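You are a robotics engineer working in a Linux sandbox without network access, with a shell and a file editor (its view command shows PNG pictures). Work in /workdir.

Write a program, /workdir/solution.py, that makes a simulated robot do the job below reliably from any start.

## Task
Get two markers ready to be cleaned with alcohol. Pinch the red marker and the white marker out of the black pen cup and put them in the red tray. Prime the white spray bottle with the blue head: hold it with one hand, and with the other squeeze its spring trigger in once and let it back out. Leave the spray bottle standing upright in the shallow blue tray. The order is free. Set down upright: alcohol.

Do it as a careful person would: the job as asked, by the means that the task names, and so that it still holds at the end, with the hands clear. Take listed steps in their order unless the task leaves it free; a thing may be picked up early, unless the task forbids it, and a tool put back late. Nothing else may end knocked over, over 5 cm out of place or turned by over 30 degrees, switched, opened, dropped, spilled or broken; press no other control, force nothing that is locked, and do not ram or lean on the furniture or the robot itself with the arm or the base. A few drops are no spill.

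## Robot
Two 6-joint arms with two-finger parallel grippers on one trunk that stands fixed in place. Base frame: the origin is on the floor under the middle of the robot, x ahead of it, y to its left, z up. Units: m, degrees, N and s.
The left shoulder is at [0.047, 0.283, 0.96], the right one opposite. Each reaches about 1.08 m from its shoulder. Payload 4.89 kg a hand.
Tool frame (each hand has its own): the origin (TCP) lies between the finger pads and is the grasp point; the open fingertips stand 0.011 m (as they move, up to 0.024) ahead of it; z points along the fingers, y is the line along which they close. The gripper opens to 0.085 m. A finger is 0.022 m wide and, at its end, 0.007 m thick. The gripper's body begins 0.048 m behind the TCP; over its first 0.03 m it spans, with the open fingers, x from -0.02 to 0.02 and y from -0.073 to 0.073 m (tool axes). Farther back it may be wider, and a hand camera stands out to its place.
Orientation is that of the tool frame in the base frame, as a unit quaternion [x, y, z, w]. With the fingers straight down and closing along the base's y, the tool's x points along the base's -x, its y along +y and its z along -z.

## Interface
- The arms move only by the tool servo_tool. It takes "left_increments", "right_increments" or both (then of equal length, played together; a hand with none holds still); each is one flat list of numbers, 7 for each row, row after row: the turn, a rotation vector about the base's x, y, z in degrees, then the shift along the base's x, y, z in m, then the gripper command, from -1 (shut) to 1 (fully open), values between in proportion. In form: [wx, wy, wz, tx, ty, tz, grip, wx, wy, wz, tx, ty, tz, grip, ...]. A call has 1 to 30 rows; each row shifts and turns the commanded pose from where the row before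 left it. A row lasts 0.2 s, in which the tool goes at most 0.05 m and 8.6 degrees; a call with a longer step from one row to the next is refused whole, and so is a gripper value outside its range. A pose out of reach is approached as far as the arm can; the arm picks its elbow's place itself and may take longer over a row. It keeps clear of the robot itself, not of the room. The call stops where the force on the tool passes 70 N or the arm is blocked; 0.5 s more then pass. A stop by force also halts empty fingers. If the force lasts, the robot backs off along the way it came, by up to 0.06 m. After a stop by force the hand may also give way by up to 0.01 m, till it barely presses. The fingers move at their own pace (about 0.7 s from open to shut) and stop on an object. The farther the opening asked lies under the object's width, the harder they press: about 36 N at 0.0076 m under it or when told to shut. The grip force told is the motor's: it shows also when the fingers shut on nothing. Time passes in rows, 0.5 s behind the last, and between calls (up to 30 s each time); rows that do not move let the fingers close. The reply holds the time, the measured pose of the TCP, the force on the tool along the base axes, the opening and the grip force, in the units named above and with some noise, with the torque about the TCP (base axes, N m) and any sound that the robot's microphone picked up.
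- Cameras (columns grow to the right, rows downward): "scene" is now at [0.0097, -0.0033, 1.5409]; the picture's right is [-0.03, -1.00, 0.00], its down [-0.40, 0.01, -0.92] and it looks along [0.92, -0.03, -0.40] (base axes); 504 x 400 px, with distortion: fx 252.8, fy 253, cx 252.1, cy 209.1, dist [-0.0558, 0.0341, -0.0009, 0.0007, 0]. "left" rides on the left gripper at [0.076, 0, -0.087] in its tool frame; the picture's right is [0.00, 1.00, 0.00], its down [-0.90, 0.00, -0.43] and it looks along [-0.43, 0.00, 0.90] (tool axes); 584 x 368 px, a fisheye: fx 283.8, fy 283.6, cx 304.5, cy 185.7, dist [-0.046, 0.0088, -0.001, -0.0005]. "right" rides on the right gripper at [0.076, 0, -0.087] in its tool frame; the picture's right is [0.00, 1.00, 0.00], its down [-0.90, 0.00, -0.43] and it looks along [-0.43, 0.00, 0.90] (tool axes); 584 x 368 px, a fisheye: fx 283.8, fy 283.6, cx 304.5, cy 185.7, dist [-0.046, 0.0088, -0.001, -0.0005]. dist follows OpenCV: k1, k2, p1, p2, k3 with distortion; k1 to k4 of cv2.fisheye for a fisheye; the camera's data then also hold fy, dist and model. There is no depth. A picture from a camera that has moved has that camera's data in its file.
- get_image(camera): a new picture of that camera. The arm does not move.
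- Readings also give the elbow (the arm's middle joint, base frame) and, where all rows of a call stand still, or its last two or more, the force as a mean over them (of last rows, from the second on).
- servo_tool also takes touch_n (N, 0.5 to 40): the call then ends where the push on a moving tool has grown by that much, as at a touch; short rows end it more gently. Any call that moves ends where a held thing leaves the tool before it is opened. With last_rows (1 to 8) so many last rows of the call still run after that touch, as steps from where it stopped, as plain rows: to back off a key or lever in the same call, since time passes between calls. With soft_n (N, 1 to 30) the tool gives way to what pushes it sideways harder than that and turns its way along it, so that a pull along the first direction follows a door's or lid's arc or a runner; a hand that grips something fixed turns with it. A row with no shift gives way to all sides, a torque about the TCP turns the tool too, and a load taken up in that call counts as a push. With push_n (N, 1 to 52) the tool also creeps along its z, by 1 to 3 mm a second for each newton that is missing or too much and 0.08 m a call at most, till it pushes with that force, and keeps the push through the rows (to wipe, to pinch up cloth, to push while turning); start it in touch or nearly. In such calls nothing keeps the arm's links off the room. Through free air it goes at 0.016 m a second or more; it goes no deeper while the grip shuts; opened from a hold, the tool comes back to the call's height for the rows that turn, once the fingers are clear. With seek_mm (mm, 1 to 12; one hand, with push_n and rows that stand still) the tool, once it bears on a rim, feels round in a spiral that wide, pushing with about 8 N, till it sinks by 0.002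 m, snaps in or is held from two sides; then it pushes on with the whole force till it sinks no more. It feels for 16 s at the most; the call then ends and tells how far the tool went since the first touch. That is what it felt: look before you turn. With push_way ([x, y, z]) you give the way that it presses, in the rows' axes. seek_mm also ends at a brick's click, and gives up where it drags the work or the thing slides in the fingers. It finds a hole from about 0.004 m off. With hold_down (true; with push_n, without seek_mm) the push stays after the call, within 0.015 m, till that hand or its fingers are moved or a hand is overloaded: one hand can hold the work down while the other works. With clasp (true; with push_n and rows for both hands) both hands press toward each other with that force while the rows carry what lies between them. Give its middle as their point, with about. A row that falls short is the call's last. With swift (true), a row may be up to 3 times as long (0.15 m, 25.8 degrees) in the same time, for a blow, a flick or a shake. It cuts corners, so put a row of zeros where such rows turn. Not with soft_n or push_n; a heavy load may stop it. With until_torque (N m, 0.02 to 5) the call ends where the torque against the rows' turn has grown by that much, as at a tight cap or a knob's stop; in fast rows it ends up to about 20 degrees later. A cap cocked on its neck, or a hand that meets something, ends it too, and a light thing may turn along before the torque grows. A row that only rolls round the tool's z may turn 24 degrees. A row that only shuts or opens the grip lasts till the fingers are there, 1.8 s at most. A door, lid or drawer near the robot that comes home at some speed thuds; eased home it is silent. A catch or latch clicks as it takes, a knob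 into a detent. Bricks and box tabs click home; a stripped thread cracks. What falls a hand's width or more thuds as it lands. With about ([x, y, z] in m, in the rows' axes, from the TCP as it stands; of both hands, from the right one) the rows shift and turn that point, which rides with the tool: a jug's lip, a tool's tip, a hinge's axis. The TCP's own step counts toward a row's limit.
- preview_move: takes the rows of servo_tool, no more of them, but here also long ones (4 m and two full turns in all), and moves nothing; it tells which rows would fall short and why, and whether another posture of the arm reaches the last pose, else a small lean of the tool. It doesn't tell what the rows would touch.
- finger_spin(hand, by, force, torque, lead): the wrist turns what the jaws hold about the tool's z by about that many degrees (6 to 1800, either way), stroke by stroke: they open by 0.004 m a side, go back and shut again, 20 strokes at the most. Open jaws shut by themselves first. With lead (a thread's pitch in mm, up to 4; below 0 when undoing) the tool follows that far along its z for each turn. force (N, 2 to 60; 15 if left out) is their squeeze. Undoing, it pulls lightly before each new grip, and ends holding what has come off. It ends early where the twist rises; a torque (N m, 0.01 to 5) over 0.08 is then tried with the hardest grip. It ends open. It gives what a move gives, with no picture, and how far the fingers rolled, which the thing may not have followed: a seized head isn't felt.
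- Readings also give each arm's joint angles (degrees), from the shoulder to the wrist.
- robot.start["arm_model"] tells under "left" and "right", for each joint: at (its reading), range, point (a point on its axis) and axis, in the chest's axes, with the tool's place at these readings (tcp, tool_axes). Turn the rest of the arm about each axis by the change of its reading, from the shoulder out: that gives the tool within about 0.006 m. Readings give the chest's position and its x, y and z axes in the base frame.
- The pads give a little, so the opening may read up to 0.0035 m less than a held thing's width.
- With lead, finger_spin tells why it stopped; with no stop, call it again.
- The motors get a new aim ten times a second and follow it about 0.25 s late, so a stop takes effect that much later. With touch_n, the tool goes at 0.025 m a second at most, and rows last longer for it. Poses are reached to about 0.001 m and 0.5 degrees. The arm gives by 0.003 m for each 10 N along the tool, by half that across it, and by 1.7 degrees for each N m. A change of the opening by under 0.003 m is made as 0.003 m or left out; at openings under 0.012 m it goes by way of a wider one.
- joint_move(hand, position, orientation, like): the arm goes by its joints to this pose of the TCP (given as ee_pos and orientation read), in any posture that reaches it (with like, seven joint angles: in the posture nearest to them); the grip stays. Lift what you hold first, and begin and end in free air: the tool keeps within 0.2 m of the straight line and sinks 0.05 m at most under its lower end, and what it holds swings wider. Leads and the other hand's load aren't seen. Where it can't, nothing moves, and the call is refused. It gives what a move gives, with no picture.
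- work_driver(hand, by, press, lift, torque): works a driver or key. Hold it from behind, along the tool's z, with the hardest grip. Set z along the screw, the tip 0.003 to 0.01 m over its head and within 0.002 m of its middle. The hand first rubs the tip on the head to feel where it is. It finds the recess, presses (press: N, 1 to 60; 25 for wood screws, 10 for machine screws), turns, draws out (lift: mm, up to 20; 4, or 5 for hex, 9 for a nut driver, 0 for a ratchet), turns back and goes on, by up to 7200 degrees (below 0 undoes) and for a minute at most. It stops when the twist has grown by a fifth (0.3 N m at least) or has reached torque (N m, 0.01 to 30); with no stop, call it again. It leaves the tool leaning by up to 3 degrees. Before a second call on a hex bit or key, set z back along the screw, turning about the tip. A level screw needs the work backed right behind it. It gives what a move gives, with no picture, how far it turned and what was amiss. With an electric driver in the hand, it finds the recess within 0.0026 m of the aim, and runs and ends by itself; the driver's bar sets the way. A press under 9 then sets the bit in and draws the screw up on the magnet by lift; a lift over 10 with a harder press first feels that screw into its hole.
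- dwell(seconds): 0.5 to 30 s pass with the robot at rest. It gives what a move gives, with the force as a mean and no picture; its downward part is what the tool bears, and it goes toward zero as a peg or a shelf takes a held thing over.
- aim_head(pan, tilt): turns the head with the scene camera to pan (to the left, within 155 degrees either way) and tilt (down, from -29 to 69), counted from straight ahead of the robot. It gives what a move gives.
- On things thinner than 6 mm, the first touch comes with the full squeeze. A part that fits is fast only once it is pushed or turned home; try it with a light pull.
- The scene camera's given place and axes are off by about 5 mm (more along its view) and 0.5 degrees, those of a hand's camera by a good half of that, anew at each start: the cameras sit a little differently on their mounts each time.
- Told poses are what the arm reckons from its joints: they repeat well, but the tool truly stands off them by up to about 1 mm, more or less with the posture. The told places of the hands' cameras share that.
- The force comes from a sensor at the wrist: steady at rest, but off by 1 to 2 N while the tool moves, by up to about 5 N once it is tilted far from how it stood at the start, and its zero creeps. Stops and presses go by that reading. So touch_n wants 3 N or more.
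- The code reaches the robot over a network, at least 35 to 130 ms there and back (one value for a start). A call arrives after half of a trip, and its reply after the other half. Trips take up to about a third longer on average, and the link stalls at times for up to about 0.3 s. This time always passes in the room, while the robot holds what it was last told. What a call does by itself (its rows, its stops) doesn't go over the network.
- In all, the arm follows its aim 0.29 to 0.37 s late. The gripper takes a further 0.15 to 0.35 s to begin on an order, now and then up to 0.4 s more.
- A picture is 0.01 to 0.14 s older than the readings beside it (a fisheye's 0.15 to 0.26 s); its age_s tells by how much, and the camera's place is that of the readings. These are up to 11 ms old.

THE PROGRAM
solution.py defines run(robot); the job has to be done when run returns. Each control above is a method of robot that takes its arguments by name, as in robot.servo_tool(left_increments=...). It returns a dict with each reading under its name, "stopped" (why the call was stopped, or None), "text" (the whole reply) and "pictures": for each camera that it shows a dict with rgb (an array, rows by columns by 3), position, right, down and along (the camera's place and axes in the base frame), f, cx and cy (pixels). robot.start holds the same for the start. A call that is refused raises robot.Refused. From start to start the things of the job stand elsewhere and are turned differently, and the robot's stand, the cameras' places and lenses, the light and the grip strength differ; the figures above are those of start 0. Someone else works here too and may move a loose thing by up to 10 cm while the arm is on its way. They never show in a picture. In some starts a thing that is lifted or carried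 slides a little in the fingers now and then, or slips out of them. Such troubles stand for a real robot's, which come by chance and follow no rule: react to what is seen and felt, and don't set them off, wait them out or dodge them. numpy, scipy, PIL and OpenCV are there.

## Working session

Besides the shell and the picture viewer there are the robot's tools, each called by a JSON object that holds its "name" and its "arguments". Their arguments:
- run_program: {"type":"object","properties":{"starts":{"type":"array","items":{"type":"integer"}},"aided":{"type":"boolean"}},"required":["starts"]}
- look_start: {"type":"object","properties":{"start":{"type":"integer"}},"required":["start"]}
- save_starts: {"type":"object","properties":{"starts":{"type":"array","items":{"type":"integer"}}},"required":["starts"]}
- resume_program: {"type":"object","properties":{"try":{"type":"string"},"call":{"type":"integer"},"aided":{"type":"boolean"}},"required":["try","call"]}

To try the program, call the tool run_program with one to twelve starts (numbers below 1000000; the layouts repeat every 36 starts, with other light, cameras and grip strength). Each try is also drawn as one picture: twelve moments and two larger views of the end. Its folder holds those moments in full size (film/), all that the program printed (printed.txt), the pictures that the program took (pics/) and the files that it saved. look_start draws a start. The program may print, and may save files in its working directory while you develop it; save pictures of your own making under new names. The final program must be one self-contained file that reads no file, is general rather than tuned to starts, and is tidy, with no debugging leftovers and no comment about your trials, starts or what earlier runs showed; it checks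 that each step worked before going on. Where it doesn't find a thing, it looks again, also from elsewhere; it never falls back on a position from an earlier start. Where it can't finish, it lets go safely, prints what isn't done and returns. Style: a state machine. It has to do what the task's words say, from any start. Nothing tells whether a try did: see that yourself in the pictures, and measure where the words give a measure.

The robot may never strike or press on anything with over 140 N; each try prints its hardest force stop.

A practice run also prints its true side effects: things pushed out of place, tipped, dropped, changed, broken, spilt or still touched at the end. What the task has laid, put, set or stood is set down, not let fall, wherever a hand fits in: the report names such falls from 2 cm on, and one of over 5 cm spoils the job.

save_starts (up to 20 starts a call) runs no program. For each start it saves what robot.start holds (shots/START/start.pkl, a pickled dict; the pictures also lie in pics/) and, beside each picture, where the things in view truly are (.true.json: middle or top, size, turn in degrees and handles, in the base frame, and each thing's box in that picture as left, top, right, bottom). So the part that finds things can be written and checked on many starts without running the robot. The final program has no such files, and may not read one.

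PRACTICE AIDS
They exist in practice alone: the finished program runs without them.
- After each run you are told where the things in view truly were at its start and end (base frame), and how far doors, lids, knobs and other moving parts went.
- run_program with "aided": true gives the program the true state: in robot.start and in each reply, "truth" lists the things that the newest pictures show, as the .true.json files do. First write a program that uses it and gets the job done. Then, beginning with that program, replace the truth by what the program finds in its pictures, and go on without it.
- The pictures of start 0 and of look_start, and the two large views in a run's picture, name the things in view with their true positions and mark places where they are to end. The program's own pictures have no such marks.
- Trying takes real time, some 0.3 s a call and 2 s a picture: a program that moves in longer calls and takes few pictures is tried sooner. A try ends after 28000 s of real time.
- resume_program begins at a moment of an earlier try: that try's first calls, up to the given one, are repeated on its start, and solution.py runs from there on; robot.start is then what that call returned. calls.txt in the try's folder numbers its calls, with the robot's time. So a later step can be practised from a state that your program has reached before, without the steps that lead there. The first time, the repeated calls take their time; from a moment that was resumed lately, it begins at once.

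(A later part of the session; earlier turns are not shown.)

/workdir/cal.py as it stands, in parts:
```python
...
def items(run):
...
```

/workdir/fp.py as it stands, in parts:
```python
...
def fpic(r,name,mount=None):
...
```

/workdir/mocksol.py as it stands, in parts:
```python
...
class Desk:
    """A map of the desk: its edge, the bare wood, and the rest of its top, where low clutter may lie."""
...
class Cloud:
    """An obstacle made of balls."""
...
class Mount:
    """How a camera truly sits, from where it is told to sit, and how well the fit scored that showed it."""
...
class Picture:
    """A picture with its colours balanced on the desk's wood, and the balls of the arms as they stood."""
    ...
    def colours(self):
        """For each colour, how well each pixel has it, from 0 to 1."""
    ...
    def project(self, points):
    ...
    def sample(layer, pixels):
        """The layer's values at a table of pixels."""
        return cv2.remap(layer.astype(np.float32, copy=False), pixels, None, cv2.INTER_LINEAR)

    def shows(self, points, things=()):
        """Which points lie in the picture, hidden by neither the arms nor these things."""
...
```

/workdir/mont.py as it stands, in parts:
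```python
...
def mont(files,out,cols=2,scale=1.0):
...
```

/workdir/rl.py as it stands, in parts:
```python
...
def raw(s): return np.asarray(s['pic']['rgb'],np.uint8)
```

View /workdir/v.png

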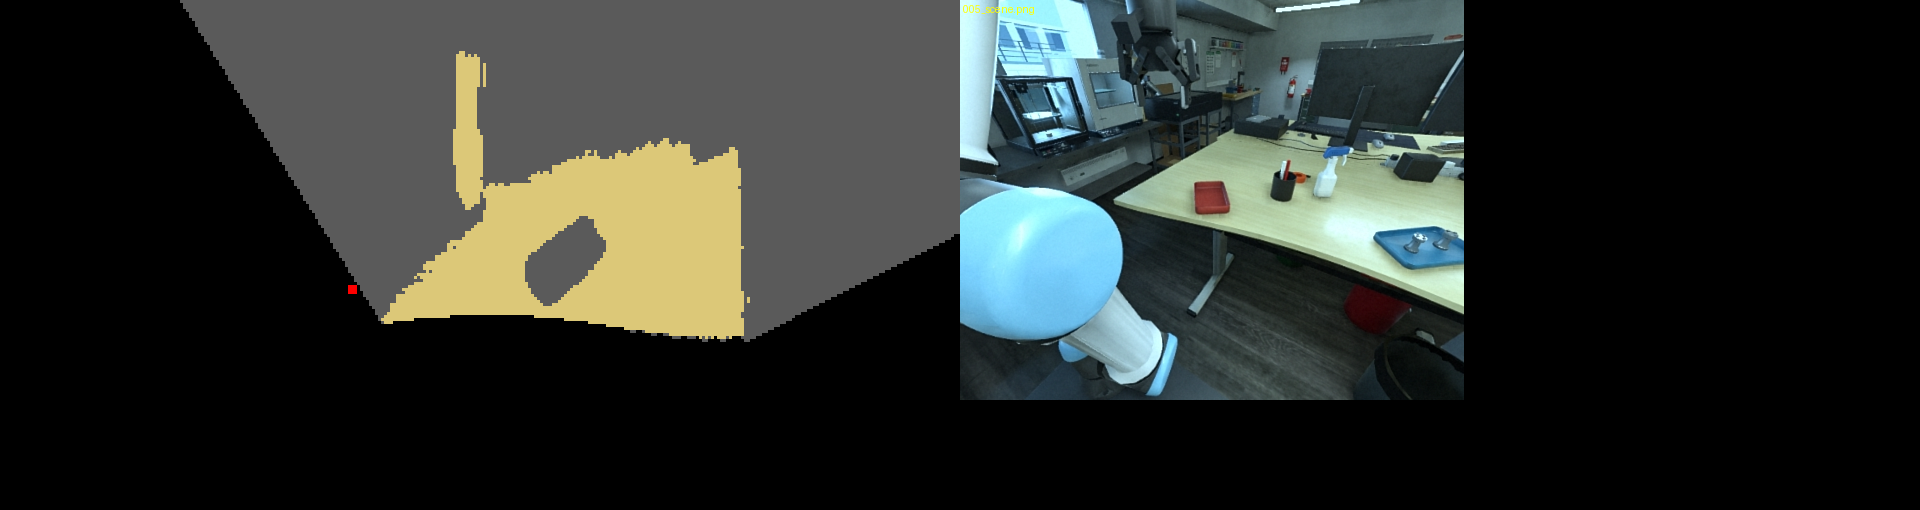

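```bash
cd /workdir && cat > t.py <<'E'
from fp import *
r='025_start110'
out=[]
for n in ('005_scene','007_scene','009_scene'):
    p=fpic(r,n); raw=np.asarray(Image.open(f'runs/{r}/pics/{n}.png').convert('RGB'))
    rgb=cv2.GaussianBlur(raw.astype(np.float32),(0,0),0.6); red,green,blue=np.moveaxis(rgb,-1,0)
    wood = (red > 100) & (np.abs(green - 0.91 * red) < 0.11 * red) & (np.abs(blue - 0.66 * red) < 0.15 * red)
    print(n,wood.sum(),np.median(rgb[wood],axis=0) if wood.any() else None, np.median(rgb[p.colours['wood']>0.5],axis=0))
    out+=[raw,np.uint8(255*np.dstack([wood]*3)),np.uint8(np.clip(p.rgb,0,255)),np.uint8(255*np.dstack([p.colours['wood']]*3))]
mont(out,'v.png',4,0.8)
E
python3 t.py; ls shots | wc -l; ls runs | wc -l
```

```text
005_scene 173 [138.479 126.654 102.697] [170.096 227.201 251.946]
007_scene 188 [139.611 129.054 103.998] [192.376 221.878 192.783]
009_scene 232 [133.349 123.041  98.922] [192.9   225.05  192.873]
36
117
```

View /workdir/v.png

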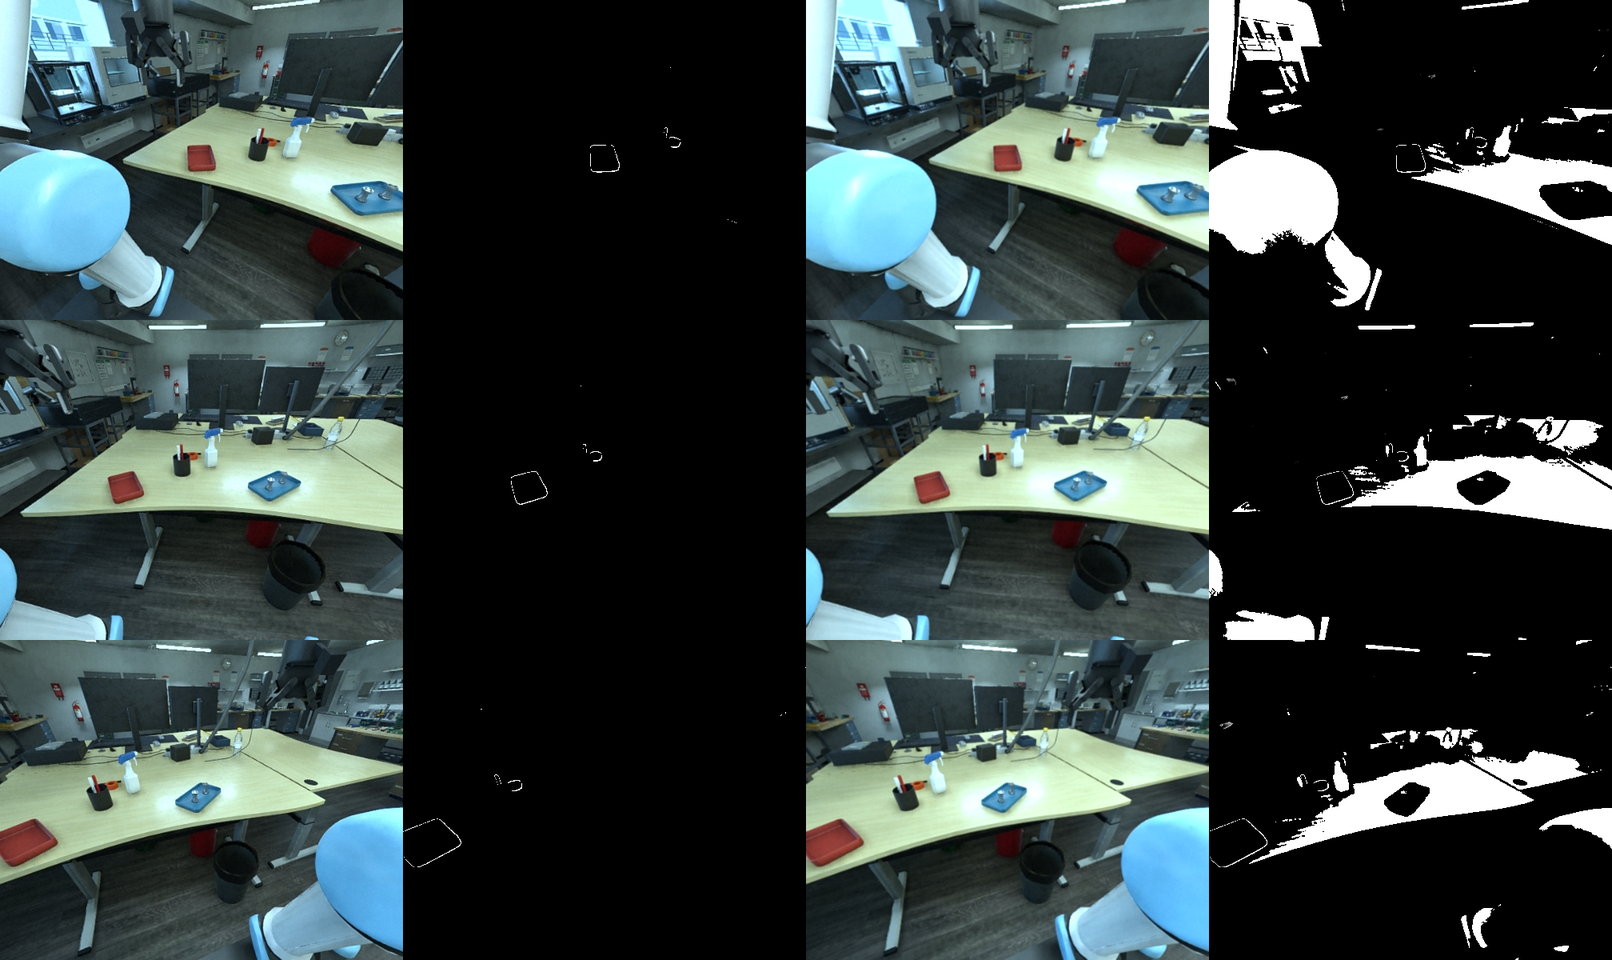

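```bash
cd /workdir && ls shots/0 shots/0/pics; cat > cast.py <<'E'
from fp import *
import os,collections
def load(f):
    d=json.load(open(f[:-4]+'.json')); d['rgb']=np.asarray(Image.open(f).convert('RGB')); return d
seen={}
for r in sorted(glob.glob('runs/*')):
    n=int(r.split('start')[1]); fs=sorted(glob.glob(r+'/pics/*.png'))
    if len(fs)>len(seen.get(n,[])): seen[n]=fs
for r in glob.glob('shots/*'):
    n=int(r.split('/')[1])
    if n not in seen: seen[n]=sorted(glob.glob(r+'/pics/*.png'))
if __name__=='__main__':
    res=collections.defaultdict(list)
    for n,fs in sorted(seen.items()):
        for f in fs[:30]:
            cam=f.split('_')[-1][:-4]
            rgb=cv2.GaussianBlur(np.asarray(Image.open(f).convert('RGB'),np.float32),(0,0),0.6); r,g,b=np.moveaxis(rgb,-1,0)
            old=(r > 100) & (np.abs(g - 0.91 * r) < 0.11 * r) & (np.abs(b - 0.66 * r) < 0.15 * r)
            loose=(g>100)&(np.abs(g-r)<0.3*g)&(b<0.45*(r+g))&(b>0.4*g)
            if loose.sum()>8000: res[n,cam].append([*np.median(rgb[loose],axis=0),old.sum()/loose.sum()])
    pickle.dump(dict(res),open('cast.pkl','wb'))
    for cam in ('scene','left','right'):
        a=np.array([[n,*np.median(v,axis=0),*np.std(np.array(v)[:,[0,2]]/np.array(v)[:,1:2],axis=0),np.std(np.array(v)[:,1])] for (n,c),v in res.items() if c==cam])
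        q=[0,5,25,50,75,95,100]
        print(cam,len(a)); print(' r/g',np.percentile(a[:,1]/a[:,2],q)); print(' b/g',np.percentile(a[:,3]/a[:,2],q)); print(' g',np.percentile(a[:,2],q)); print(' old share',np.percentile(a[:,4],q), a[np.argsort(a[:,4])[:6],0], np.sort(a[:,4])[:6]); print(' within',np.median(a[:,5:],axis=0))
E
python3 cast.py
```

```text
shots/0:
pics
start.pkl

shots/0/pics:
000_left.json
000_left.png
000_left.true.json
000_right.json
000_right.png
000_right.true.json
000_scene.json
000_scene.png
000_scene.true.json
scene 101
 r/g [0.874 1.044 1.069 1.095 1.11  1.14  1.157]
 b/g [0.699 0.709 0.729 0.741 0.756 0.79  0.82 ]
 g [136.824 149.831 164.696 176.511 184.693 195.537 210.317]
 old share [0.007 0.644 0.81  0.889 0.919 0.952 0.993] [110.  85.  33.   6.  13.  98.] [0.007 0.606 0.612 0.62  0.636 0.644]
 within [0.003 0.004 3.972]
left 101
 r/g [1.025 1.042 1.072 1.094 1.116 1.146 1.171]
 b/g [0.683 0.693 0.716 0.735 0.752 0.777 0.828]
 g [139.403 150.078 159.017 166.85  178.903 189.341 209.836]
 old share [0.876 0.906 0.942 0.954 0.968 0.988 1.046] [12. 11. 80. 70. 98. 84.] [0.876 0.881 0.886 0.889 0.904 0.906]
 within [0.004 0.008 9.993]
right 101
 r/g [1.028 1.04  1.072 1.092 1.108 1.135 1.176]
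 b/g [0.677 0.697 0.72  0.736 0.76  0.782 0.803]
 g [134.182 152.136 167.712 179.363 194.124 223.695 239.967]
 old share [0.741 0.835 0.917 0.939 0.956 0.984 1.116] [79.  8.  4. 11. 70. 55.] [0.741 0.774 0.817 0.829 0.831 0.835]
 within [ 0.006  0.009 13.129]
```

```bash
cd /workdir && cat > t.py <<'E'
from cast import *
res=pickle.load(open('cast.pkl','rb'))
for f in [f for f in seen[110] if 'scene' in f]:
    rgb=np.asarray(Image.open(f).convert('RGB'),np.float32); r,g,b=np.moveaxis(rgb,-1,0)
    loose=(g>100)&(np.abs(g-r)<0.3*g)&(b<0.45*(r+g))&(b>0.4*g)
    print(f[-13:],np.median(rgb[loose],axis=0),loose.sum())
# outliers by picture in all runs
import itertools
rows=[]
for n,fs in sorted(seen.items()):
    for cam in ('scene','left','right'):
        v=[]
        for f in [f for f in fs if cam in f]:
            rgb=np.asarray(Image.open(f).convert('RGB'),np.float32)[::3,::3]; r,g,b=np.moveaxis(rgb,-1,0)
            loose=(g>70)&(np.abs(g-r)<0.35*g)&(b<0.45*(r+g))&(b>0.4*g)
            if loose.sum()>900: m=np.median(rgb[loose],axis=0); v.append([m[0]/m[1],m[2]/m[1],m[1]])
        if v: v=np.array(v); rows.append((n,cam,len(v),v.min(0),v.max(0)))
for k in range(3):
    print(k,'low',[(n,c,round(float(lo[k]),2)) for n,c,_,lo,hi in sorted(rows,key=lambda r:r[3][k])[:5]])
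    print(k,'high',[(n,c,round(float(hi[k]),2)) for n,c,_,lo,hi in sorted(rows,key=lambda r:-r[4][k])[:5]])
E
python3 t.py
```

```text
000_scene.png [174. 199. 163.] 22804
005_scene.png [163. 186. 151.] 18043
007_scene.png [172. 196. 161.] 27686
009_scene.png [169. 193. 157.] 31576
068_scene.png [175. 199. 162.] 24226
086_scene.png [172. 196. 161.] 28175
139_scene.png [172. 197. 161.] 28075
157_scene.png [172. 196. 161.] 28118
171_scene.png [172. 196. 160.] 28186
185_scene.png [172. 196. 161.] 28267
202_scene.png [172. 196. 161.] 28182
211_scene.png [172. 197. 161.] 28203
232_scene.png [172. 196. 161.] 28218
249_scene.png [172. 196. 160.] 28113
270_scene.png [172. 197. 161.] 28223
302_scene.png [172. 197. 161.] 28850
345_scene.png [173. 198. 161.] 28675
0 low [(110, 'scene', 0.87), (5, 'scene', 0.99), (13, 'scene', 1.0), (79, 'right', 1.01), (8, 'right', 1.01)]
0 high [(14, 'right', 1.19), (95, 'left', 1.18), (58, 'left', 1.18), (47, 'left', 1.17), (89, 'left', 1.17)]
1 low [(14, 'right', 0.66), (77, 'right', 0.66), (13, 'left', 0.67), (14, 'left', 0.67), (15, 'left', 0.67)]
1 high [(3, 'right', 0.89), (6, 'scene', 0.88), (69, 'right', 0.88), (84, 'left', 0.88), (45, 'scene', 0.87)]
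2 low [(84, 'left', 98.0), (40, 'scene', 102.0), (69, 'right', 108.0), (5, 'scene', 109.0), (13, 'scene', 109.0)]
2 high [(79, 'right', 251.0), (8, 'right', 250.0), (102, 'right', 250.0), (55, 'right', 245.0), (74, 'right', 245.0)]
```

{"name": "save_starts", "arguments": {"starts": [1000,1001,1002,1003,1004,1005,1006,1007,1008,1009,1010,1011,1012,1013,1014,1015,1016,1017,1018,1019]}}

```text
shots/1000: start.pkl, pics/000_scene.true.json, pics/000_right.true.json, pics/000_left.true.json
shots/1001: start.pkl, pics/000_scene.true.json, pics/000_right.true.json, pics/000_left.true.json
shots/1002: start.pkl, pics/000_scene.true.json, pics/000_right.true.json, pics/000_left.true.json
shots/1003: start.pkl, pics/000_scene.true.json, pics/000_right.true.json, pics/000_left.true.json
shots/1004: start.pkl, pics/000_scene.true.json, pics/000_right.true.json, pics/000_left.true.json
shots/1005: start.pkl, pics/000_scene.true.json, pics/000_right.true.json, pics/000_left.true.json
shots/1006: start.pkl, pics/000_scene.true.json, pics/000_right.true.json, pics/000_left.true.json
shots/1007: start.pkl, pics/000_scene.true.json, pics/000_right.true.json, pics/000_left.true.json
shots/1008: start.pkl, pics/000_scene.true.json, pics/000_right.true.json, pics/000_left.true.json
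shots/1009: start.pkl, pics/000_scene.true.json, pics/000_right.true.json, pics/000_left.true.json
shots/1010: start.pkl, pics/000_scene.true.json, pics/000_right.true.json, pics/000_left.true.json
shots/1011: start.pkl, pics/000_scene.true.json, pics/000_right.true.json, pics/000_left.true.json
shots/1012: start.pkl, pics/000_scene.true.json, pics/000_right.true.json, pics/000_left.true.json
shots/1013: start.pkl, pics/000_scene.true.json, pics/000_right.true.json, pics/000_left.true.json
shots/1014: start.pkl, pics/000_scene.true.json, pics/000_right.true.json, pics/000_left.true.json
shots/1015: start.pkl, pics/000_scene.true.json, pics/000_right.true.json, pics/000_left.true.json
shots/1016: start.pkl, pics/000_scene.true.json, pics/000_right.true.json, pics/000_left.true.json
shots/1017: start.pkl, pics/000_scene.true.json, pics/000_right.true.json, pics/000_left.true.json
shots/1018: start.pkl, pics/000_scene.true.json, pics/000_right.true.json, pics/000_left.true.json
shots/1019: start.pkl, pics/000_scene.true.json, pics/000_right.true.json, pics/000_left.true.json
```

```bash
cd /workdir; cat ts.py | head -60; cat tm.py | head -50; cat dev/watch.py | head -38
```

```text
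"""regression of find_slid on stored aided runs: caches the fits"""
from rl import *
import sys,time,os
from multiprocessing import Pool
def cases(d):
    ns=[];out=[]
    for l in open(d+'/log.txt'):
        m=re.match(r'  \[(\d+)\] get_image',l)
        if m: ns.append(int(m.group(1)))
        if '* hold slide' in l and 'ERR' in l:
            k=l.split('dist')[1].split(']')[0].count(',')+1
            if k>1: out.append((d,ns[-k:]))
    return out
def one(c):
    d,ns=c
    ss=[pickle.load(open(f'{d}/state_{n:03d}.pkl','rb')) for n in ns]
    w=world(ss[-1]); ps=[pic(s) for s in ss]; e=eyes(w)
    arm=[a for a in w.arms if a.held][0]; th=arm.held
    arm.slide_way=S.unit(-arm.hold[:3,2]*[1,0,1]); th.pose=arm.pose@arm.hold
    seen=ss[-1]['seen']
    def err(p):
        if th.shape is S.BOTTLE: return round(1000*S.BOTTLE.offset(p,S.true_bottle(seen)))
        return round(1000*min(np.linalg.norm(p[:3,3]-t['centre']) for t in seen['marker pen']))
    fits=[]; fh=e.fit_hold; ft=e.fit
    def hold(*a): r=fh(*a); fits.append(r); return r
    e.fit_hold=hold; here=ft(th,ps,S.FREE/4)
    r=e.find_slid(arm,ps[1],ps[::2])
    return dict(id=f'{d[5:8]}_{d.split("start")[1]} {ns} {th.name[:5]}',was=err(th.pose),got=None if r is None else err(r),
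        fits=[(round(float(f.score),2),round(f.shown,2),err(f.pose)) for f in (here,*fits)])
if __name__=='__main__':
    cs=[c for pat in sys.argv[1:] for d in sorted(glob.glob(f'runs/{pat}*')) for c in cases(d)]
    with Pool(2) as p: rs=p.map(one,cs)
    pickle.dump(rs,open('ts.pkl','wb')); print(len(rs),'cases')
    for r in rs:
        if r['was']>8 or r['got'] is not None: print(r['id'],r['was'],'->',r['got'],*[f'{a}/{b}:{c}' for a,b,c in r['fits']])
"""has_moved on stored pictures: false alarms, and detection of emulated shifts"""
from rl import *
import sys
from multiprocessing import Pool
def one(d):
    out=[]; L=open(d+'/log.txt').read().split('\n'); st=None; rnd=np.random.default_rng(1); cur=[]
    cases=[]
    for l in L:
        if l.startswith('=='):
            if st=='measure' and len(cur)==3: cases.append((st,cur))
            st=l[3:]; cur=[]
        m=re.match(r'  \[(\d+)\] get_image',l)
        if m:
            cur.append(int(m.group(1)))
            if st in('pinch_marker','survey'): cases.append((st,[int(m.group(1))]))
    for st,ns in cases:
        ss=[pickle.load(open(f'{d}/state_{n:03d}.pkl','rb')) for n in ns]; w=world(ss[-1]); ps=[pic(s) for s in ss]; e=eyes(w)
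        if st=='pinch_marker': ts=[w.cup]
        elif st=='survey': ts=[t for t in w.fixtures if t.pose is not None and t.doubt<S.ROUGH and not any(a.held is t for a in w.arms)]
        else:
            th=next((t for t in w.fixtures+w.markers if not t.measured),None)
            ts=[v for v in (w.cup,w.red_tray,w.blue_tray) if th is not None and th.pose is not None and v.measured and v.surrounds(th.place)]
        for t in ts:
            p0=t.pose
            for k in range(3):
                sh=(k>0)*rnd.uniform(.03,.1)*S.way(rnd.uniform(0,360)); t.pose=S.shifted(p0,sh)
                fit=e.fit(t,ps,S.FLAT); shift,sight=fit.pose[:3,3]-t.place,S.unit((t.place-ps[0].position)*[1,1,0]); shift-=0.5*(shift@sight)*sight
                out.append((st,t.name,k>0,fit.score,fit.shown,np.linalg.norm(shift),np.linalg.norm(sh),d[5:],ns))
            t.pose=p0
    return out
if __name__=='__main__':
    ds=[d for pat in sys.argv[1:] for d in sorted(glob.glob(f'runs/{pat}*'))]
    with Pool(2) as p: R=sum(p.map(one,ds),[])
    pickle.dump(R,open('tm.pkl','wb'))
    for key in sorted({r[:3] for r in R}):
        A=np.array([r[3:6] for r in R if r[:3]==key]); q=lambda v:np.percentile(v,[0,5,50,95,100]).round(2).tolist()
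        print(key,len(A),'score',q(A[:,0]),'shown',q(A[:,1])[:3],'d',q(A[:,2]*100))
# ---- development only: what the eyes measure, against the truth where it is told
def true_of(seen, thing, w):
    if not seen: return None
    try:
        def foot(t, z=DESK): return standing(np.array([*t["centre"][:2], z]), t["yaw"])
        if thing.shape is BOTTLE: return true_bottle(seen)
        if thing is w.red_tray: return foot(seen["red tray"][0])
        if thing is w.blue_tray: return foot(seen["drip tray"][0])
        if thing is w.cup: return standing(foot(seen["pen cup"][0])[:3, 3])
        t = min(seen["marker pen" if "marker" in thing.name else "wet resin figure"], key=lambda t: np.linalg.norm(t["centre"] - thing.place))
        if "marker" in thing.name: return shifted(thing.pose, np.array(t["centre"]) - thing.place)
        return foot(t, DESK + TRAY_FLOOR)
    except Exception as e: return None
_Eyes = Eyes
class Eyes(_Eyes):
    def tell(s, what, thing, fit=None):
        if thing.pose is None: return log("  *", what, thing.name, "none")
        t = true_of(s.robot.seen, thing, s.world); e = ""
        if t is not None: e = f"ERR {np.rint(1000 * (thing.place - t[:3, 3])).astype(int).tolist()} off {1000 * thing.shape.offset(thing.pose, t):.0f}"
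        log("  *", what, thing.name, thing.place.round(3).tolist(), f"z{thing.pose[:3, 2].round(2).tolist()} y{heading_of(thing.pose[:3, 0]):.0f}", f"{fit.score:.2f}/{fit.shown:.2f}" if fit else "-", e)
    def shoot(s, camera):
        picture = super().shoot(camera); w = s.world
        pickle.dump(dict(n=s.robot.n, camera=camera, truth=s.robot.truth, pic=s.robot.reply["pictures"][camera], seen=s.robot.seen, mount=picture.mount.offset, figures=[f.pose for f in w.figures],
                         arms={a.name: dict(joints=a.joints, pose=a.pose, width=a.width, held=a.held and a.held.name, hold=a.hold) for a in w.arms},
                         things={t.name: t.pose for t in [*w.fixtures, *w.markers]}, doubts={t.name: t.doubt for t in [*w.fixtures, *w.markers]}), open(f"state_{s.robot.n:03d}.pkl", "wb"))
        return picture
    def map_desk(s, pictures):
        super().map_desk(pictures); d = s.world.desk
        np.savez_compressed("desk.npz", top=d.beyond < 0, bare=d.room > 0)
    def fit(s, *a, **k):
        s.last = super().fit(*a, **k); s.all = getattr(s, "all", []) + [s.last]; return s.last
    def find(s, *a, **k):
        s.found = super().find(*a, **k); return s.found
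    def locate(s, thing, pictures): super().locate(thing, pictures); s.tell("locate", thing, s.found)
    def measure(s, thing, pictures):
        super().measure(thing, pictures); s.tell("measure", thing, s.found)
        if thing is s.world.blue_tray:
            for f in s.world.figures: s.tell("measure", f, s.fit(f, pictures, ROUND))
```

{"name": "save_starts", "arguments": {"starts": [1020,1021,1022,1023,1024,1025,1026,1027,1028,1029,1030,1031,1032,1033,1034,1035,1036,1037,1038,1039]}}

```text
shots/1020: start.pkl, pics/000_scene.true.json, pics/000_right.true.json, pics/000_left.true.json
shots/1021: start.pkl, pics/000_scene.true.json, pics/000_right.true.json, pics/000_left.true.json
shots/1022: start.pkl, pics/000_scene.true.json, pics/000_right.true.json, pics/000_left.true.json
shots/1023: start.pkl, pics/000_scene.true.json, pics/000_right.true.json, pics/000_left.true.json
shots/1024: start.pkl, pics/000_scene.true.json, pics/000_right.true.json, pics/000_left.true.json
shots/1025: start.pkl, pics/000_scene.true.json, pics/000_right.true.json, pics/000_left.true.json
shots/1026: start.pkl, pics/000_scene.true.json, pics/000_right.true.json, pics/000_left.true.json
shots/1027: start.pkl, pics/000_scene.true.json, pics/000_right.true.json, pics/000_left.true.json
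shots/1028: start.pkl, pics/000_scene.true.json, pics/000_right.true.json, pics/000_left.true.json
shots/1029: start.pkl, pics/000_scene.true.json, pics/000_right.true.json, pics/000_left.true.json
shots/1030: start.pkl, pics/000_scene.true.json, pics/000_right.true.json, pics/000_left.true.json
shots/1031: start.pkl, pics/000_scene.true.json, pics/000_right.true.json, pics/000_left.true.json
shots/1032: start.pkl, pics/000_scene.true.json, pics/000_right.true.json, pics/000_left.true.json
shots/1033: start.pkl, pics/000_scene.true.json, pics/000_right.true.json, pics/000_left.true.json
shots/1034: start.pkl, pics/000_scene.true.json, pics/000_right.true.json, pics/000_left.true.json
shots/1035: start.pkl, pics/000_scene.true.json, pics/000_right.true.json, pics/000_left.true.json
shots/1036: start.pkl, pics/000_scene.true.json, pics/000_right.true.json, pics/000_left.true.json
shots/1037: start.pkl, pics/000_scene.true.json, pics/000_right.true.json, pics/000_left.true.json
shots/1038: start.pkl, pics/000_scene.true.json, pics/000_right.true.json, pics/000_left.true.json
shots/1039: start.pkl, pics/000_scene.true.json, pics/000_right.true.json, pics/000_left.true.json
```

{"name": "save_starts", "arguments": {"starts": [1040,1041,1042,1043,1044,1045,1046,1047,1048,1049,1050,1051,1052,1053,1054,1055,1056,1057,1058,1059]}}

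```text
shots/1040: start.pkl, pics/000_scene.true.json, pics/000_right.true.json, pics/000_left.true.json
shots/1041: start.pkl, pics/000_scene.true.json, pics/000_right.true.json, pics/000_left.true.json
shots/1042: start.pkl, pics/000_scene.true.json, pics/000_right.true.json, pics/000_left.true.json
shots/1043: start.pkl, pics/000_scene.true.json, pics/000_right.true.json, pics/000_left.true.json
shots/1044: start.pkl, pics/000_scene.true.json, pics/000_right.true.json, pics/000_left.true.json
shots/1045: start.pkl, pics/000_scene.true.json, pics/000_right.true.json, pics/000_left.true.json
shots/1046: start.pkl, pics/000_scene.true.json, pics/000_right.true.json, pics/000_left.true.json
shots/1047: start.pkl, pics/000_scene.true.json, pics/000_right.true.json, pics/000_left.true.json
shots/1048: start.pkl, pics/000_scene.true.json, pics/000_right.true.json, pics/000_left.true.json
shots/1049: start.pkl, pics/000_scene.true.json, pics/000_right.true.json, pics/000_left.true.json
shots/1050: start.pkl, pics/000_scene.true.json, pics/000_right.true.json, pics/000_left.true.json
shots/1051: start.pkl, pics/000_scene.true.json, pics/000_right.true.json, pics/000_left.true.json
shots/1052: start.pkl, pics/000_scene.true.json, pics/000_right.true.json, pics/000_left.true.json
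shots/1053: start.pkl, pics/000_scene.true.json, pics/000_right.true.json, pics/000_left.true.json
shots/1054: start.pkl, pics/000_scene.true.json, pics/000_right.true.json, pics/000_left.true.json
shots/1055: start.pkl, pics/000_scene.true.json, pics/000_right.true.json, pics/000_left.true.json
shots/1056: start.pkl, pics/000_scene.true.json, pics/000_right.true.json, pics/000_left.true.json
shots/1057: start.pkl, pics/000_scene.true.json, pics/000_right.true.json, pics/000_left.true.json
shots/1058: start.pkl, pics/000_scene.true.json, pics/000_right.true.json, pics/000_left.true.json
shots/1059: start.pkl, pics/000_scene.true.json, pics/000_right.true.json, pics/000_left.true.json
```

{"name": "save_starts", "arguments": {"starts": [1060,1061,1062,1063,1064,1065,1066,1067,1068,1069,1070,1071,1072,1073,1074,1075,1076,1077,1078,1079]}}

```text
shots/1060: start.pkl, pics/000_scene.true.json, pics/000_right.true.json, pics/000_left.true.json
shots/1061: start.pkl, pics/000_scene.true.json, pics/000_right.true.json, pics/000_left.true.json
shots/1062: start.pkl, pics/000_scene.true.json, pics/000_right.true.json, pics/000_left.true.json
shots/1063: start.pkl, pics/000_scene.true.json, pics/000_right.true.json, pics/000_left.true.json
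shots/1064: start.pkl, pics/000_scene.true.json, pics/000_right.true.json, pics/000_left.true.json
shots/1065: start.pkl, pics/000_scene.true.json, pics/000_right.true.json, pics/000_left.true.json
shots/1066: start.pkl, pics/000_scene.true.json, pics/000_right.true.json, pics/000_left.true.json
shots/1067: start.pkl, pics/000_scene.true.json, pics/000_right.true.json, pics/000_left.true.json
shots/1068: start.pkl, pics/000_scene.true.json, pics/000_right.true.json, pics/000_left.true.json
shots/1069: start.pkl, pics/000_scene.true.json, pics/000_right.true.json, pics/000_left.true.json
shots/1070: start.pkl, pics/000_scene.true.json, pics/000_right.true.json, pics/000_left.true.json
shots/1071: start.pkl, pics/000_scene.true.json, pics/000_right.true.json, pics/000_left.true.json
shots/1072: start.pkl, pics/000_scene.true.json, pics/000_right.true.json, pics/000_left.true.json
shots/1073: start.pkl, pics/000_scene.true.json, pics/000_right.true.json, pics/000_left.true.json
shots/1074: start.pkl, pics/000_scene.true.json, pics/000_right.true.json, pics/000_left.true.json
shots/1075: start.pkl, pics/000_scene.true.json, pics/000_right.true.json, pics/000_left.true.json
shots/1076: start.pkl, pics/000_scene.true.json, pics/000_right.true.json, pics/000_left.true.json
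shots/1077: start.pkl, pics/000_scene.true.json, pics/000_right.true.json, pics/000_left.true.json
shots/1078: start.pkl, pics/000_scene.true.json, pics/000_right.true.json, pics/000_left.true.json
shots/1079: start.pkl, pics/000_scene.true.json, pics/000_right.true.json, pics/000_left.true.json
```

{"name": "save_starts", "arguments": {"starts": [1080,1081,1082,1083,1084,1085,1086,1087,1088,1089,1090,1091,1092,1093,1094,1095,1096,1097,1098,1099]}}

```text
shots/1080: start.pkl, pics/000_scene.true.json, pics/000_right.true.json, pics/000_left.true.json
shots/1081: start.pkl, pics/000_scene.true.json, pics/000_right.true.json, pics/000_left.true.json
shots/1082: start.pkl, pics/000_scene.true.json, pics/000_right.true.json, pics/000_left.true.json
shots/1083: start.pkl, pics/000_scene.true.json, pics/000_right.true.json, pics/000_left.true.json
shots/1084: start.pkl, pics/000_scene.true.json, pics/000_right.true.json, pics/000_left.true.json
shots/1085: start.pkl, pics/000_scene.true.json, pics/000_right.true.json, pics/000_left.true.json
shots/1086: start.pkl, pics/000_scene.true.json, pics/000_right.true.json, pics/000_left.true.json
shots/1087: start.pkl, pics/000_scene.true.json, pics/000_right.true.json, pics/000_left.true.json
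shots/1088: start.pkl, pics/000_scene.true.json, pics/000_right.true.json, pics/000_left.true.json
shots/1089: start.pkl, pics/000_scene.true.json, pics/000_right.true.json, pics/000_left.true.json
shots/1090: start.pkl, pics/000_scene.true.json, pics/000_right.true.json, pics/000_left.true.json
shots/1091: start.pkl, pics/000_scene.true.json, pics/000_right.true.json, pics/000_left.true.json
shots/1092: start.pkl, pics/000_scene.true.json, pics/000_right.true.json, pics/000_left.true.json
shots/1093: start.pkl, pics/000_scene.true.json, pics/000_right.true.json, pics/000_left.true.json
shots/1094: start.pkl, pics/000_scene.true.json, pics/000_right.true.json, pics/000_left.true.json
shots/1095: start.pkl, pics/000_scene.true.json, pics/000_right.true.json, pics/000_left.true.json
shots/1096: start.pkl, pics/000_scene.true.json, pics/000_right.true.json, pics/000_left.true.json
shots/1097: start.pkl, pics/000_scene.true.json, pics/000_right.true.json, pics/000_left.true.json
shots/1098: start.pkl, pics/000_scene.true.json, pics/000_right.true.json, pics/000_left.true.json
shots/1099: start.pkl, pics/000_scene.true.json, pics/000_right.true.json, pics/000_left.true.json
```

{"name": "save_starts", "arguments": {"starts": [1100,1101,1102,1103,1104,1105,1106,1107,1108,1109,1110,1111,1112,1113,1114,1115,1116,1117,1118,1119]}}

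```text
shots/1100: start.pkl, pics/000_scene.true.json, pics/000_right.true.json, pics/000_left.true.json
shots/1101: start.pkl, pics/000_scene.true.json, pics/000_right.true.json, pics/000_left.true.json
shots/1102: start.pkl, pics/000_scene.true.json, pics/000_right.true.json, pics/000_left.true.json
shots/1103: start.pkl, pics/000_scene.true.json, pics/000_right.true.json, pics/000_left.true.json
shots/1104: start.pkl, pics/000_scene.true.json, pics/000_right.true.json, pics/000_left.true.json
shots/1105: start.pkl, pics/000_scene.true.json, pics/000_right.true.json, pics/000_left.true.json
shots/1106: start.pkl, pics/000_scene.true.json, pics/000_right.true.json, pics/000_left.true.json
shots/1107: start.pkl, pics/000_scene.true.json, pics/000_right.true.json, pics/000_left.true.json
shots/1108: start.pkl, pics/000_scene.true.json, pics/000_right.true.json, pics/000_left.true.json
shots/1109: start.pkl, pics/000_scene.true.json, pics/000_right.true.json, pics/000_left.true.json
shots/1110: start.pkl, pics/000_scene.true.json, pics/000_right.true.json, pics/000_left.true.json
shots/1111: start.pkl, pics/000_scene.true.json, pics/000_right.true.json, pics/000_left.true.json
shots/1112: start.pkl, pics/000_scene.true.json, pics/000_right.true.json, pics/000_left.true.json
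shots/1113: start.pkl, pics/000_scene.true.json, pics/000_right.true.json, pics/000_left.true.json
shots/1114: start.pkl, pics/000_scene.true.json, pics/000_right.true.json, pics/000_left.true.json
shots/1115: start.pkl, pics/000_scene.true.json, pics/000_right.true.json, pics/000_left.true.json
shots/1116: start.pkl, pics/000_scene.true.json, pics/000_right.true.json, pics/000_left.true.json
shots/1117: start.pkl, pics/000_scene.true.json, pics/000_right.true.json, pics/000_left.true.json
shots/1118: start.pkl, pics/000_scene.true.json, pics/000_right.true.json, pics/000_left.true.json
shots/1119: start.pkl, pics/000_scene.true.json, pics/000_right.true.json, pics/000_left.true.json
```

{"name": "save_starts", "arguments": {"starts": [1120,1121,1122,1123,1124,1125,1126,1127,1128,1129,1130,1131,1132,1133,1134,1135,1136,1137,1138,1139]}}

```text
shots/1120: start.pkl, pics/000_scene.true.json, pics/000_right.true.json, pics/000_left.true.json
shots/1121: start.pkl, pics/000_scene.true.json, pics/000_right.true.json, pics/000_left.true.json
shots/1122: start.pkl, pics/000_scene.true.json, pics/000_right.true.json, pics/000_left.true.json
shots/1123: start.pkl, pics/000_scene.true.json, pics/000_right.true.json, pics/000_left.true.json
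shots/1124: start.pkl, pics/000_scene.true.json, pics/000_right.true.json, pics/000_left.true.json
shots/1125: start.pkl, pics/000_scene.true.json, pics/000_right.true.json, pics/000_left.true.json
shots/1126: start.pkl, pics/000_scene.true.json, pics/000_right.true.json, pics/000_left.true.json
shots/1127: start.pkl, pics/000_scene.true.json, pics/000_right.true.json, pics/000_left.true.json
shots/1128: start.pkl, pics/000_scene.true.json, pics/000_right.true.json, pics/000_left.true.json
shots/1129: start.pkl, pics/000_scene.true.json, pics/000_right.true.json, pics/000_left.true.json
shots/1130: start.pkl, pics/000_scene.true.json, pics/000_right.true.json, pics/000_left.true.json
shots/1131: start.pkl, pics/000_scene.true.json, pics/000_right.true.json, pics/000_left.true.json
shots/1132: start.pkl, pics/000_scene.true.json, pics/000_right.true.json, pics/000_left.true.json
shots/1133: start.pkl, pics/000_scene.true.json, pics/000_right.true.json, pics/000_left.true.json
shots/1134: start.pkl, pics/000_scene.true.json, pics/000_right.true.json, pics/000_left.true.json
shots/1135: start.pkl, pics/000_scene.true.json, pics/000_right.true.json, pics/000_left.true.json
shots/1136: start.pkl, pics/000_scene.true.json, pics/000_right.true.json, pics/000_left.true.json
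shots/1137: start.pkl, pics/000_scene.true.json, pics/000_right.true.json, pics/000_left.true.json
shots/1138: start.pkl, pics/000_scene.true.json, pics/000_right.true.json, pics/000_left.true.json
shots/1139: start.pkl, pics/000_scene.true.json, pics/000_right.true.json, pics/000_left.true.json
```

{"name": "save_starts", "arguments": {"starts": [1140,1141,1142,1143,1144,1145,1146,1147,1148,1149,1150,1151,1152,1153,1154,1155,1156,1157,1158,1159]}}

```text
shots/1140: start.pkl, pics/000_scene.true.json, pics/000_right.true.json, pics/000_left.true.json
shots/1141: start.pkl, pics/000_scene.true.json, pics/000_right.true.json, pics/000_left.true.json
shots/1142: start.pkl, pics/000_scene.true.json, pics/000_right.true.json, pics/000_left.true.json
shots/1143: start.pkl, pics/000_scene.true.json, pics/000_right.true.json, pics/000_left.true.json
shots/1144: start.pkl, pics/000_scene.true.json, pics/000_right.true.json, pics/000_left.true.json
shots/1145: start.pkl, pics/000_scene.true.json, pics/000_right.true.json, pics/000_left.true.json
shots/1146: start.pkl, pics/000_scene.true.json, pics/000_right.true.json, pics/000_left.true.json
shots/1147: start.pkl, pics/000_scene.true.json, pics/000_right.true.json, pics/000_left.true.json
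shots/1148: start.pkl, pics/000_scene.true.json, pics/000_right.true.json, pics/000_left.true.json
shots/1149: start.pkl, pics/000_scene.true.json, pics/000_right.true.json, pics/000_left.true.json
shots/1150: start.pkl, pics/000_scene.true.json, pics/000_right.true.json, pics/000_left.true.json
shots/1151: start.pkl, pics/000_scene.true.json, pics/000_right.true.json, pics/000_left.true.json
shots/1152: start.pkl, pics/000_scene.true.json, pics/000_right.true.json, pics/000_left.true.json
shots/1153: start.pkl, pics/000_scene.true.json, pics/000_right.true.json, pics/000_left.true.json
shots/1154: start.pkl, pics/000_scene.true.json, pics/000_right.true.json, pics/000_left.true.json
shots/1155: start.pkl, pics/000_scene.true.json, pics/000_right.true.json, pics/000_left.true.json
shots/1156: start.pkl, pics/000_scene.true.json, pics/000_right.true.json, pics/000_left.true.json
shots/1157: start.pkl, pics/000_scene.true.json, pics/000_right.true.json, pics/000_left.true.json
shots/1158: start.pkl, pics/000_scene.true.json, pics/000_right.true.json, pics/000_left.true.json
shots/1159: start.pkl, pics/000_scene.true.json, pics/000_right.true.json, pics/000_left.true.json
```

```bash
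cd /workdir && cat > t.py <<'E'
from cast import *
pts=S.Desk.POINTS[::2,::2].reshape(-1,3); rr=np.linalg.norm(pts[:,:2],axis=1); pts=pts[(rr>0.55)&(rr<1.1)&(pts[:,0]>0)]
rows=[]
for n,fs in sorted(seen.items()):
    for f in fs[:3]:
        d=load(f); p=S.Picture(d,S.Mount(),[S.Cloud(np.array([[0,0,-5.]]),np.array([0.01]))])
        raw=d['rgb'].astype(np.float32); uv=p.project(pts[p.shows(pts)][None])
        if uv.shape[1]<30: continue
        v=p.sample(cv2.GaussianBlur(raw,(0,0),0.6),uv)[0]; l=v.sum(1); k=l>0.6*np.percentile(l,90); m=np.median(v[k],axis=0)
        g=raw[...,1]; hp=g-cv2.GaussianBlur(g,(0,0),1.5); noise=np.median(np.abs(p.sample(np.abs(hp),np.rint(uv))[0][k]))
        sharp=np.percentile(np.abs(cv2.Laplacian(cv2.GaussianBlur(g,(0,0),0.7),cv2.CV_32F)),99.5)/np.percentile(np.abs(cv2.Laplacian(cv2.GaussianBlur(g,(0,0),3),cv2.CV_32F)),99.5)
        rows.append((n,f.split('_')[-1][:-4],m[0]/m[1],m[2]/m[1],m[1],noise,sharp,k.sum()))
pickle.dump(rows,open('cams.pkl','wb'))
for cam in ('scene','left','right'):
    R=[r for r in rows if r[1]==cam]; print(cam,len(R))
    for k,name in ((2,'r/g'),(3,'b/g'),(4,'g'),(5,'noise'),(6,'sharp')):
        s=sorted(R,key=lambda r:r[k]); f=lambda r:f'{r[0]}:{r[k]:.2f}'
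        print(' ',name,*map(f,s[:6]),'|',f'{s[len(s)//2][k]:.2f}','|',*map(f,s[-6:]))
E
python3 t.py
```

```text
scene 261
  r/g 110:0.87 1144:0.93 1094:0.95 1141:0.99 85:1.00 1137:1.01 | 1.09 | 30:1.15 1064:1.16 1055:1.16 1117:1.16 1151:1.21 1082:1.21
  b/g 1064:0.69 1088:0.69 1147:0.70 1146:0.70 1068:0.70 1151:0.70 | 0.75 | 1094:0.82 83:0.82 1030:0.83 12:0.84 110:0.86 1144:0.86
  g 61:134.08 17:141.47 49:146.49 1158:151.12 76:151.13 84:151.40 | 186.12 | 1065:218.91 3:219.61 1012:220.60 71:227.35 33:245.29 85:254.05
  noise 85:0.84 71:0.95 33:1.02 17:1.06 1070:1.08 1035:1.09 | 1.51 | 1069:2.14 1140:2.20 1100:2.24 1027:2.26 1148:2.28 1124:2.46
  sharp 92:7.37 1046:7.42 1043:7.45 22:7.50 1101:7.51 1073:7.54 | 9.86 | 1074:12.51 75:12.71 1075:12.81 105:12.84 1071:13.01 1059:13.03
left 261
  r/g 1027:1.00 1075:1.00 1012:1.01 1051:1.01 1137:1.01 80:1.02 | 1.08 | 1013:1.15 20:1.15 95:1.15 1130:1.15 89:1.15 47:1.15
  b/g 35:0.69 1047:0.69 15:0.69 1011:0.70 58:0.70 1013:0.70 | 0.75 | 70:0.82 1003:0.83 80:0.83 1012:0.83 12:0.85 1027:0.89
  g 35:135.98 1033:141.97 1121:144.20 61:147.66 1041:148.14 20:148.23 | 187.84 | 85:233.45 71:234.94 1090:241.36 1039:242.20 1027:253.88 1075:254.26
  noise 1075:0.57 101:0.66 35:0.66 1102:0.67 20:0.69 1145:0.70 | 1.10 | 1138:1.94 1092:1.94 1120:1.97 12:2.00 19:2.06 1019:2.07
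  sharp 67:4.54 1030:4.65 1070:4.73 45:4.78 1084:4.81 48:4.90 | 7.67 | 69:11.00 85:11.02 4:11.04 1105:11.19 108:11.48 29:11.64
right 261
  r/g 1019:0.95 1018:0.98 79:1.00 8:1.00 1039:1.00 3:1.00 | 1.07 | 1133:1.14 61:1.15 1088:1.15 1118:1.16 14:1.16 1040:1.21
  b/g 1096:0.67 1056:0.68 1088:0.69 1118:0.70 1040:0.70 1146:0.71 | 0.76 | 70:0.83 1019:0.83 79:0.84 80:0.84 1030:0.84 1039:0.87
  g 1023:125.08 1037:146.09 78:150.34 20:159.29 95:159.60 1087:159.65 | 201.81 | 1015:248.12 55:250.92 8:253.22 1039:253.78 3:253.83 79:254.63
  noise 79:0.43 1:0.66 1023:0.67 61:0.68 78:0.69 1106:0.70 | 1.14 | 32:1.97 1114:1.99 1067:2.00 1060:2.05 1021:2.11 1029:2.18
  sharp 73:4.54 1061:4.67 16:4.84 62:4.94 1006:4.97 71:5.02 | 7.79 | 49:11.07 109:11.08 1111:11.23 1076:11.32 88:11.65 1156:12.18
```

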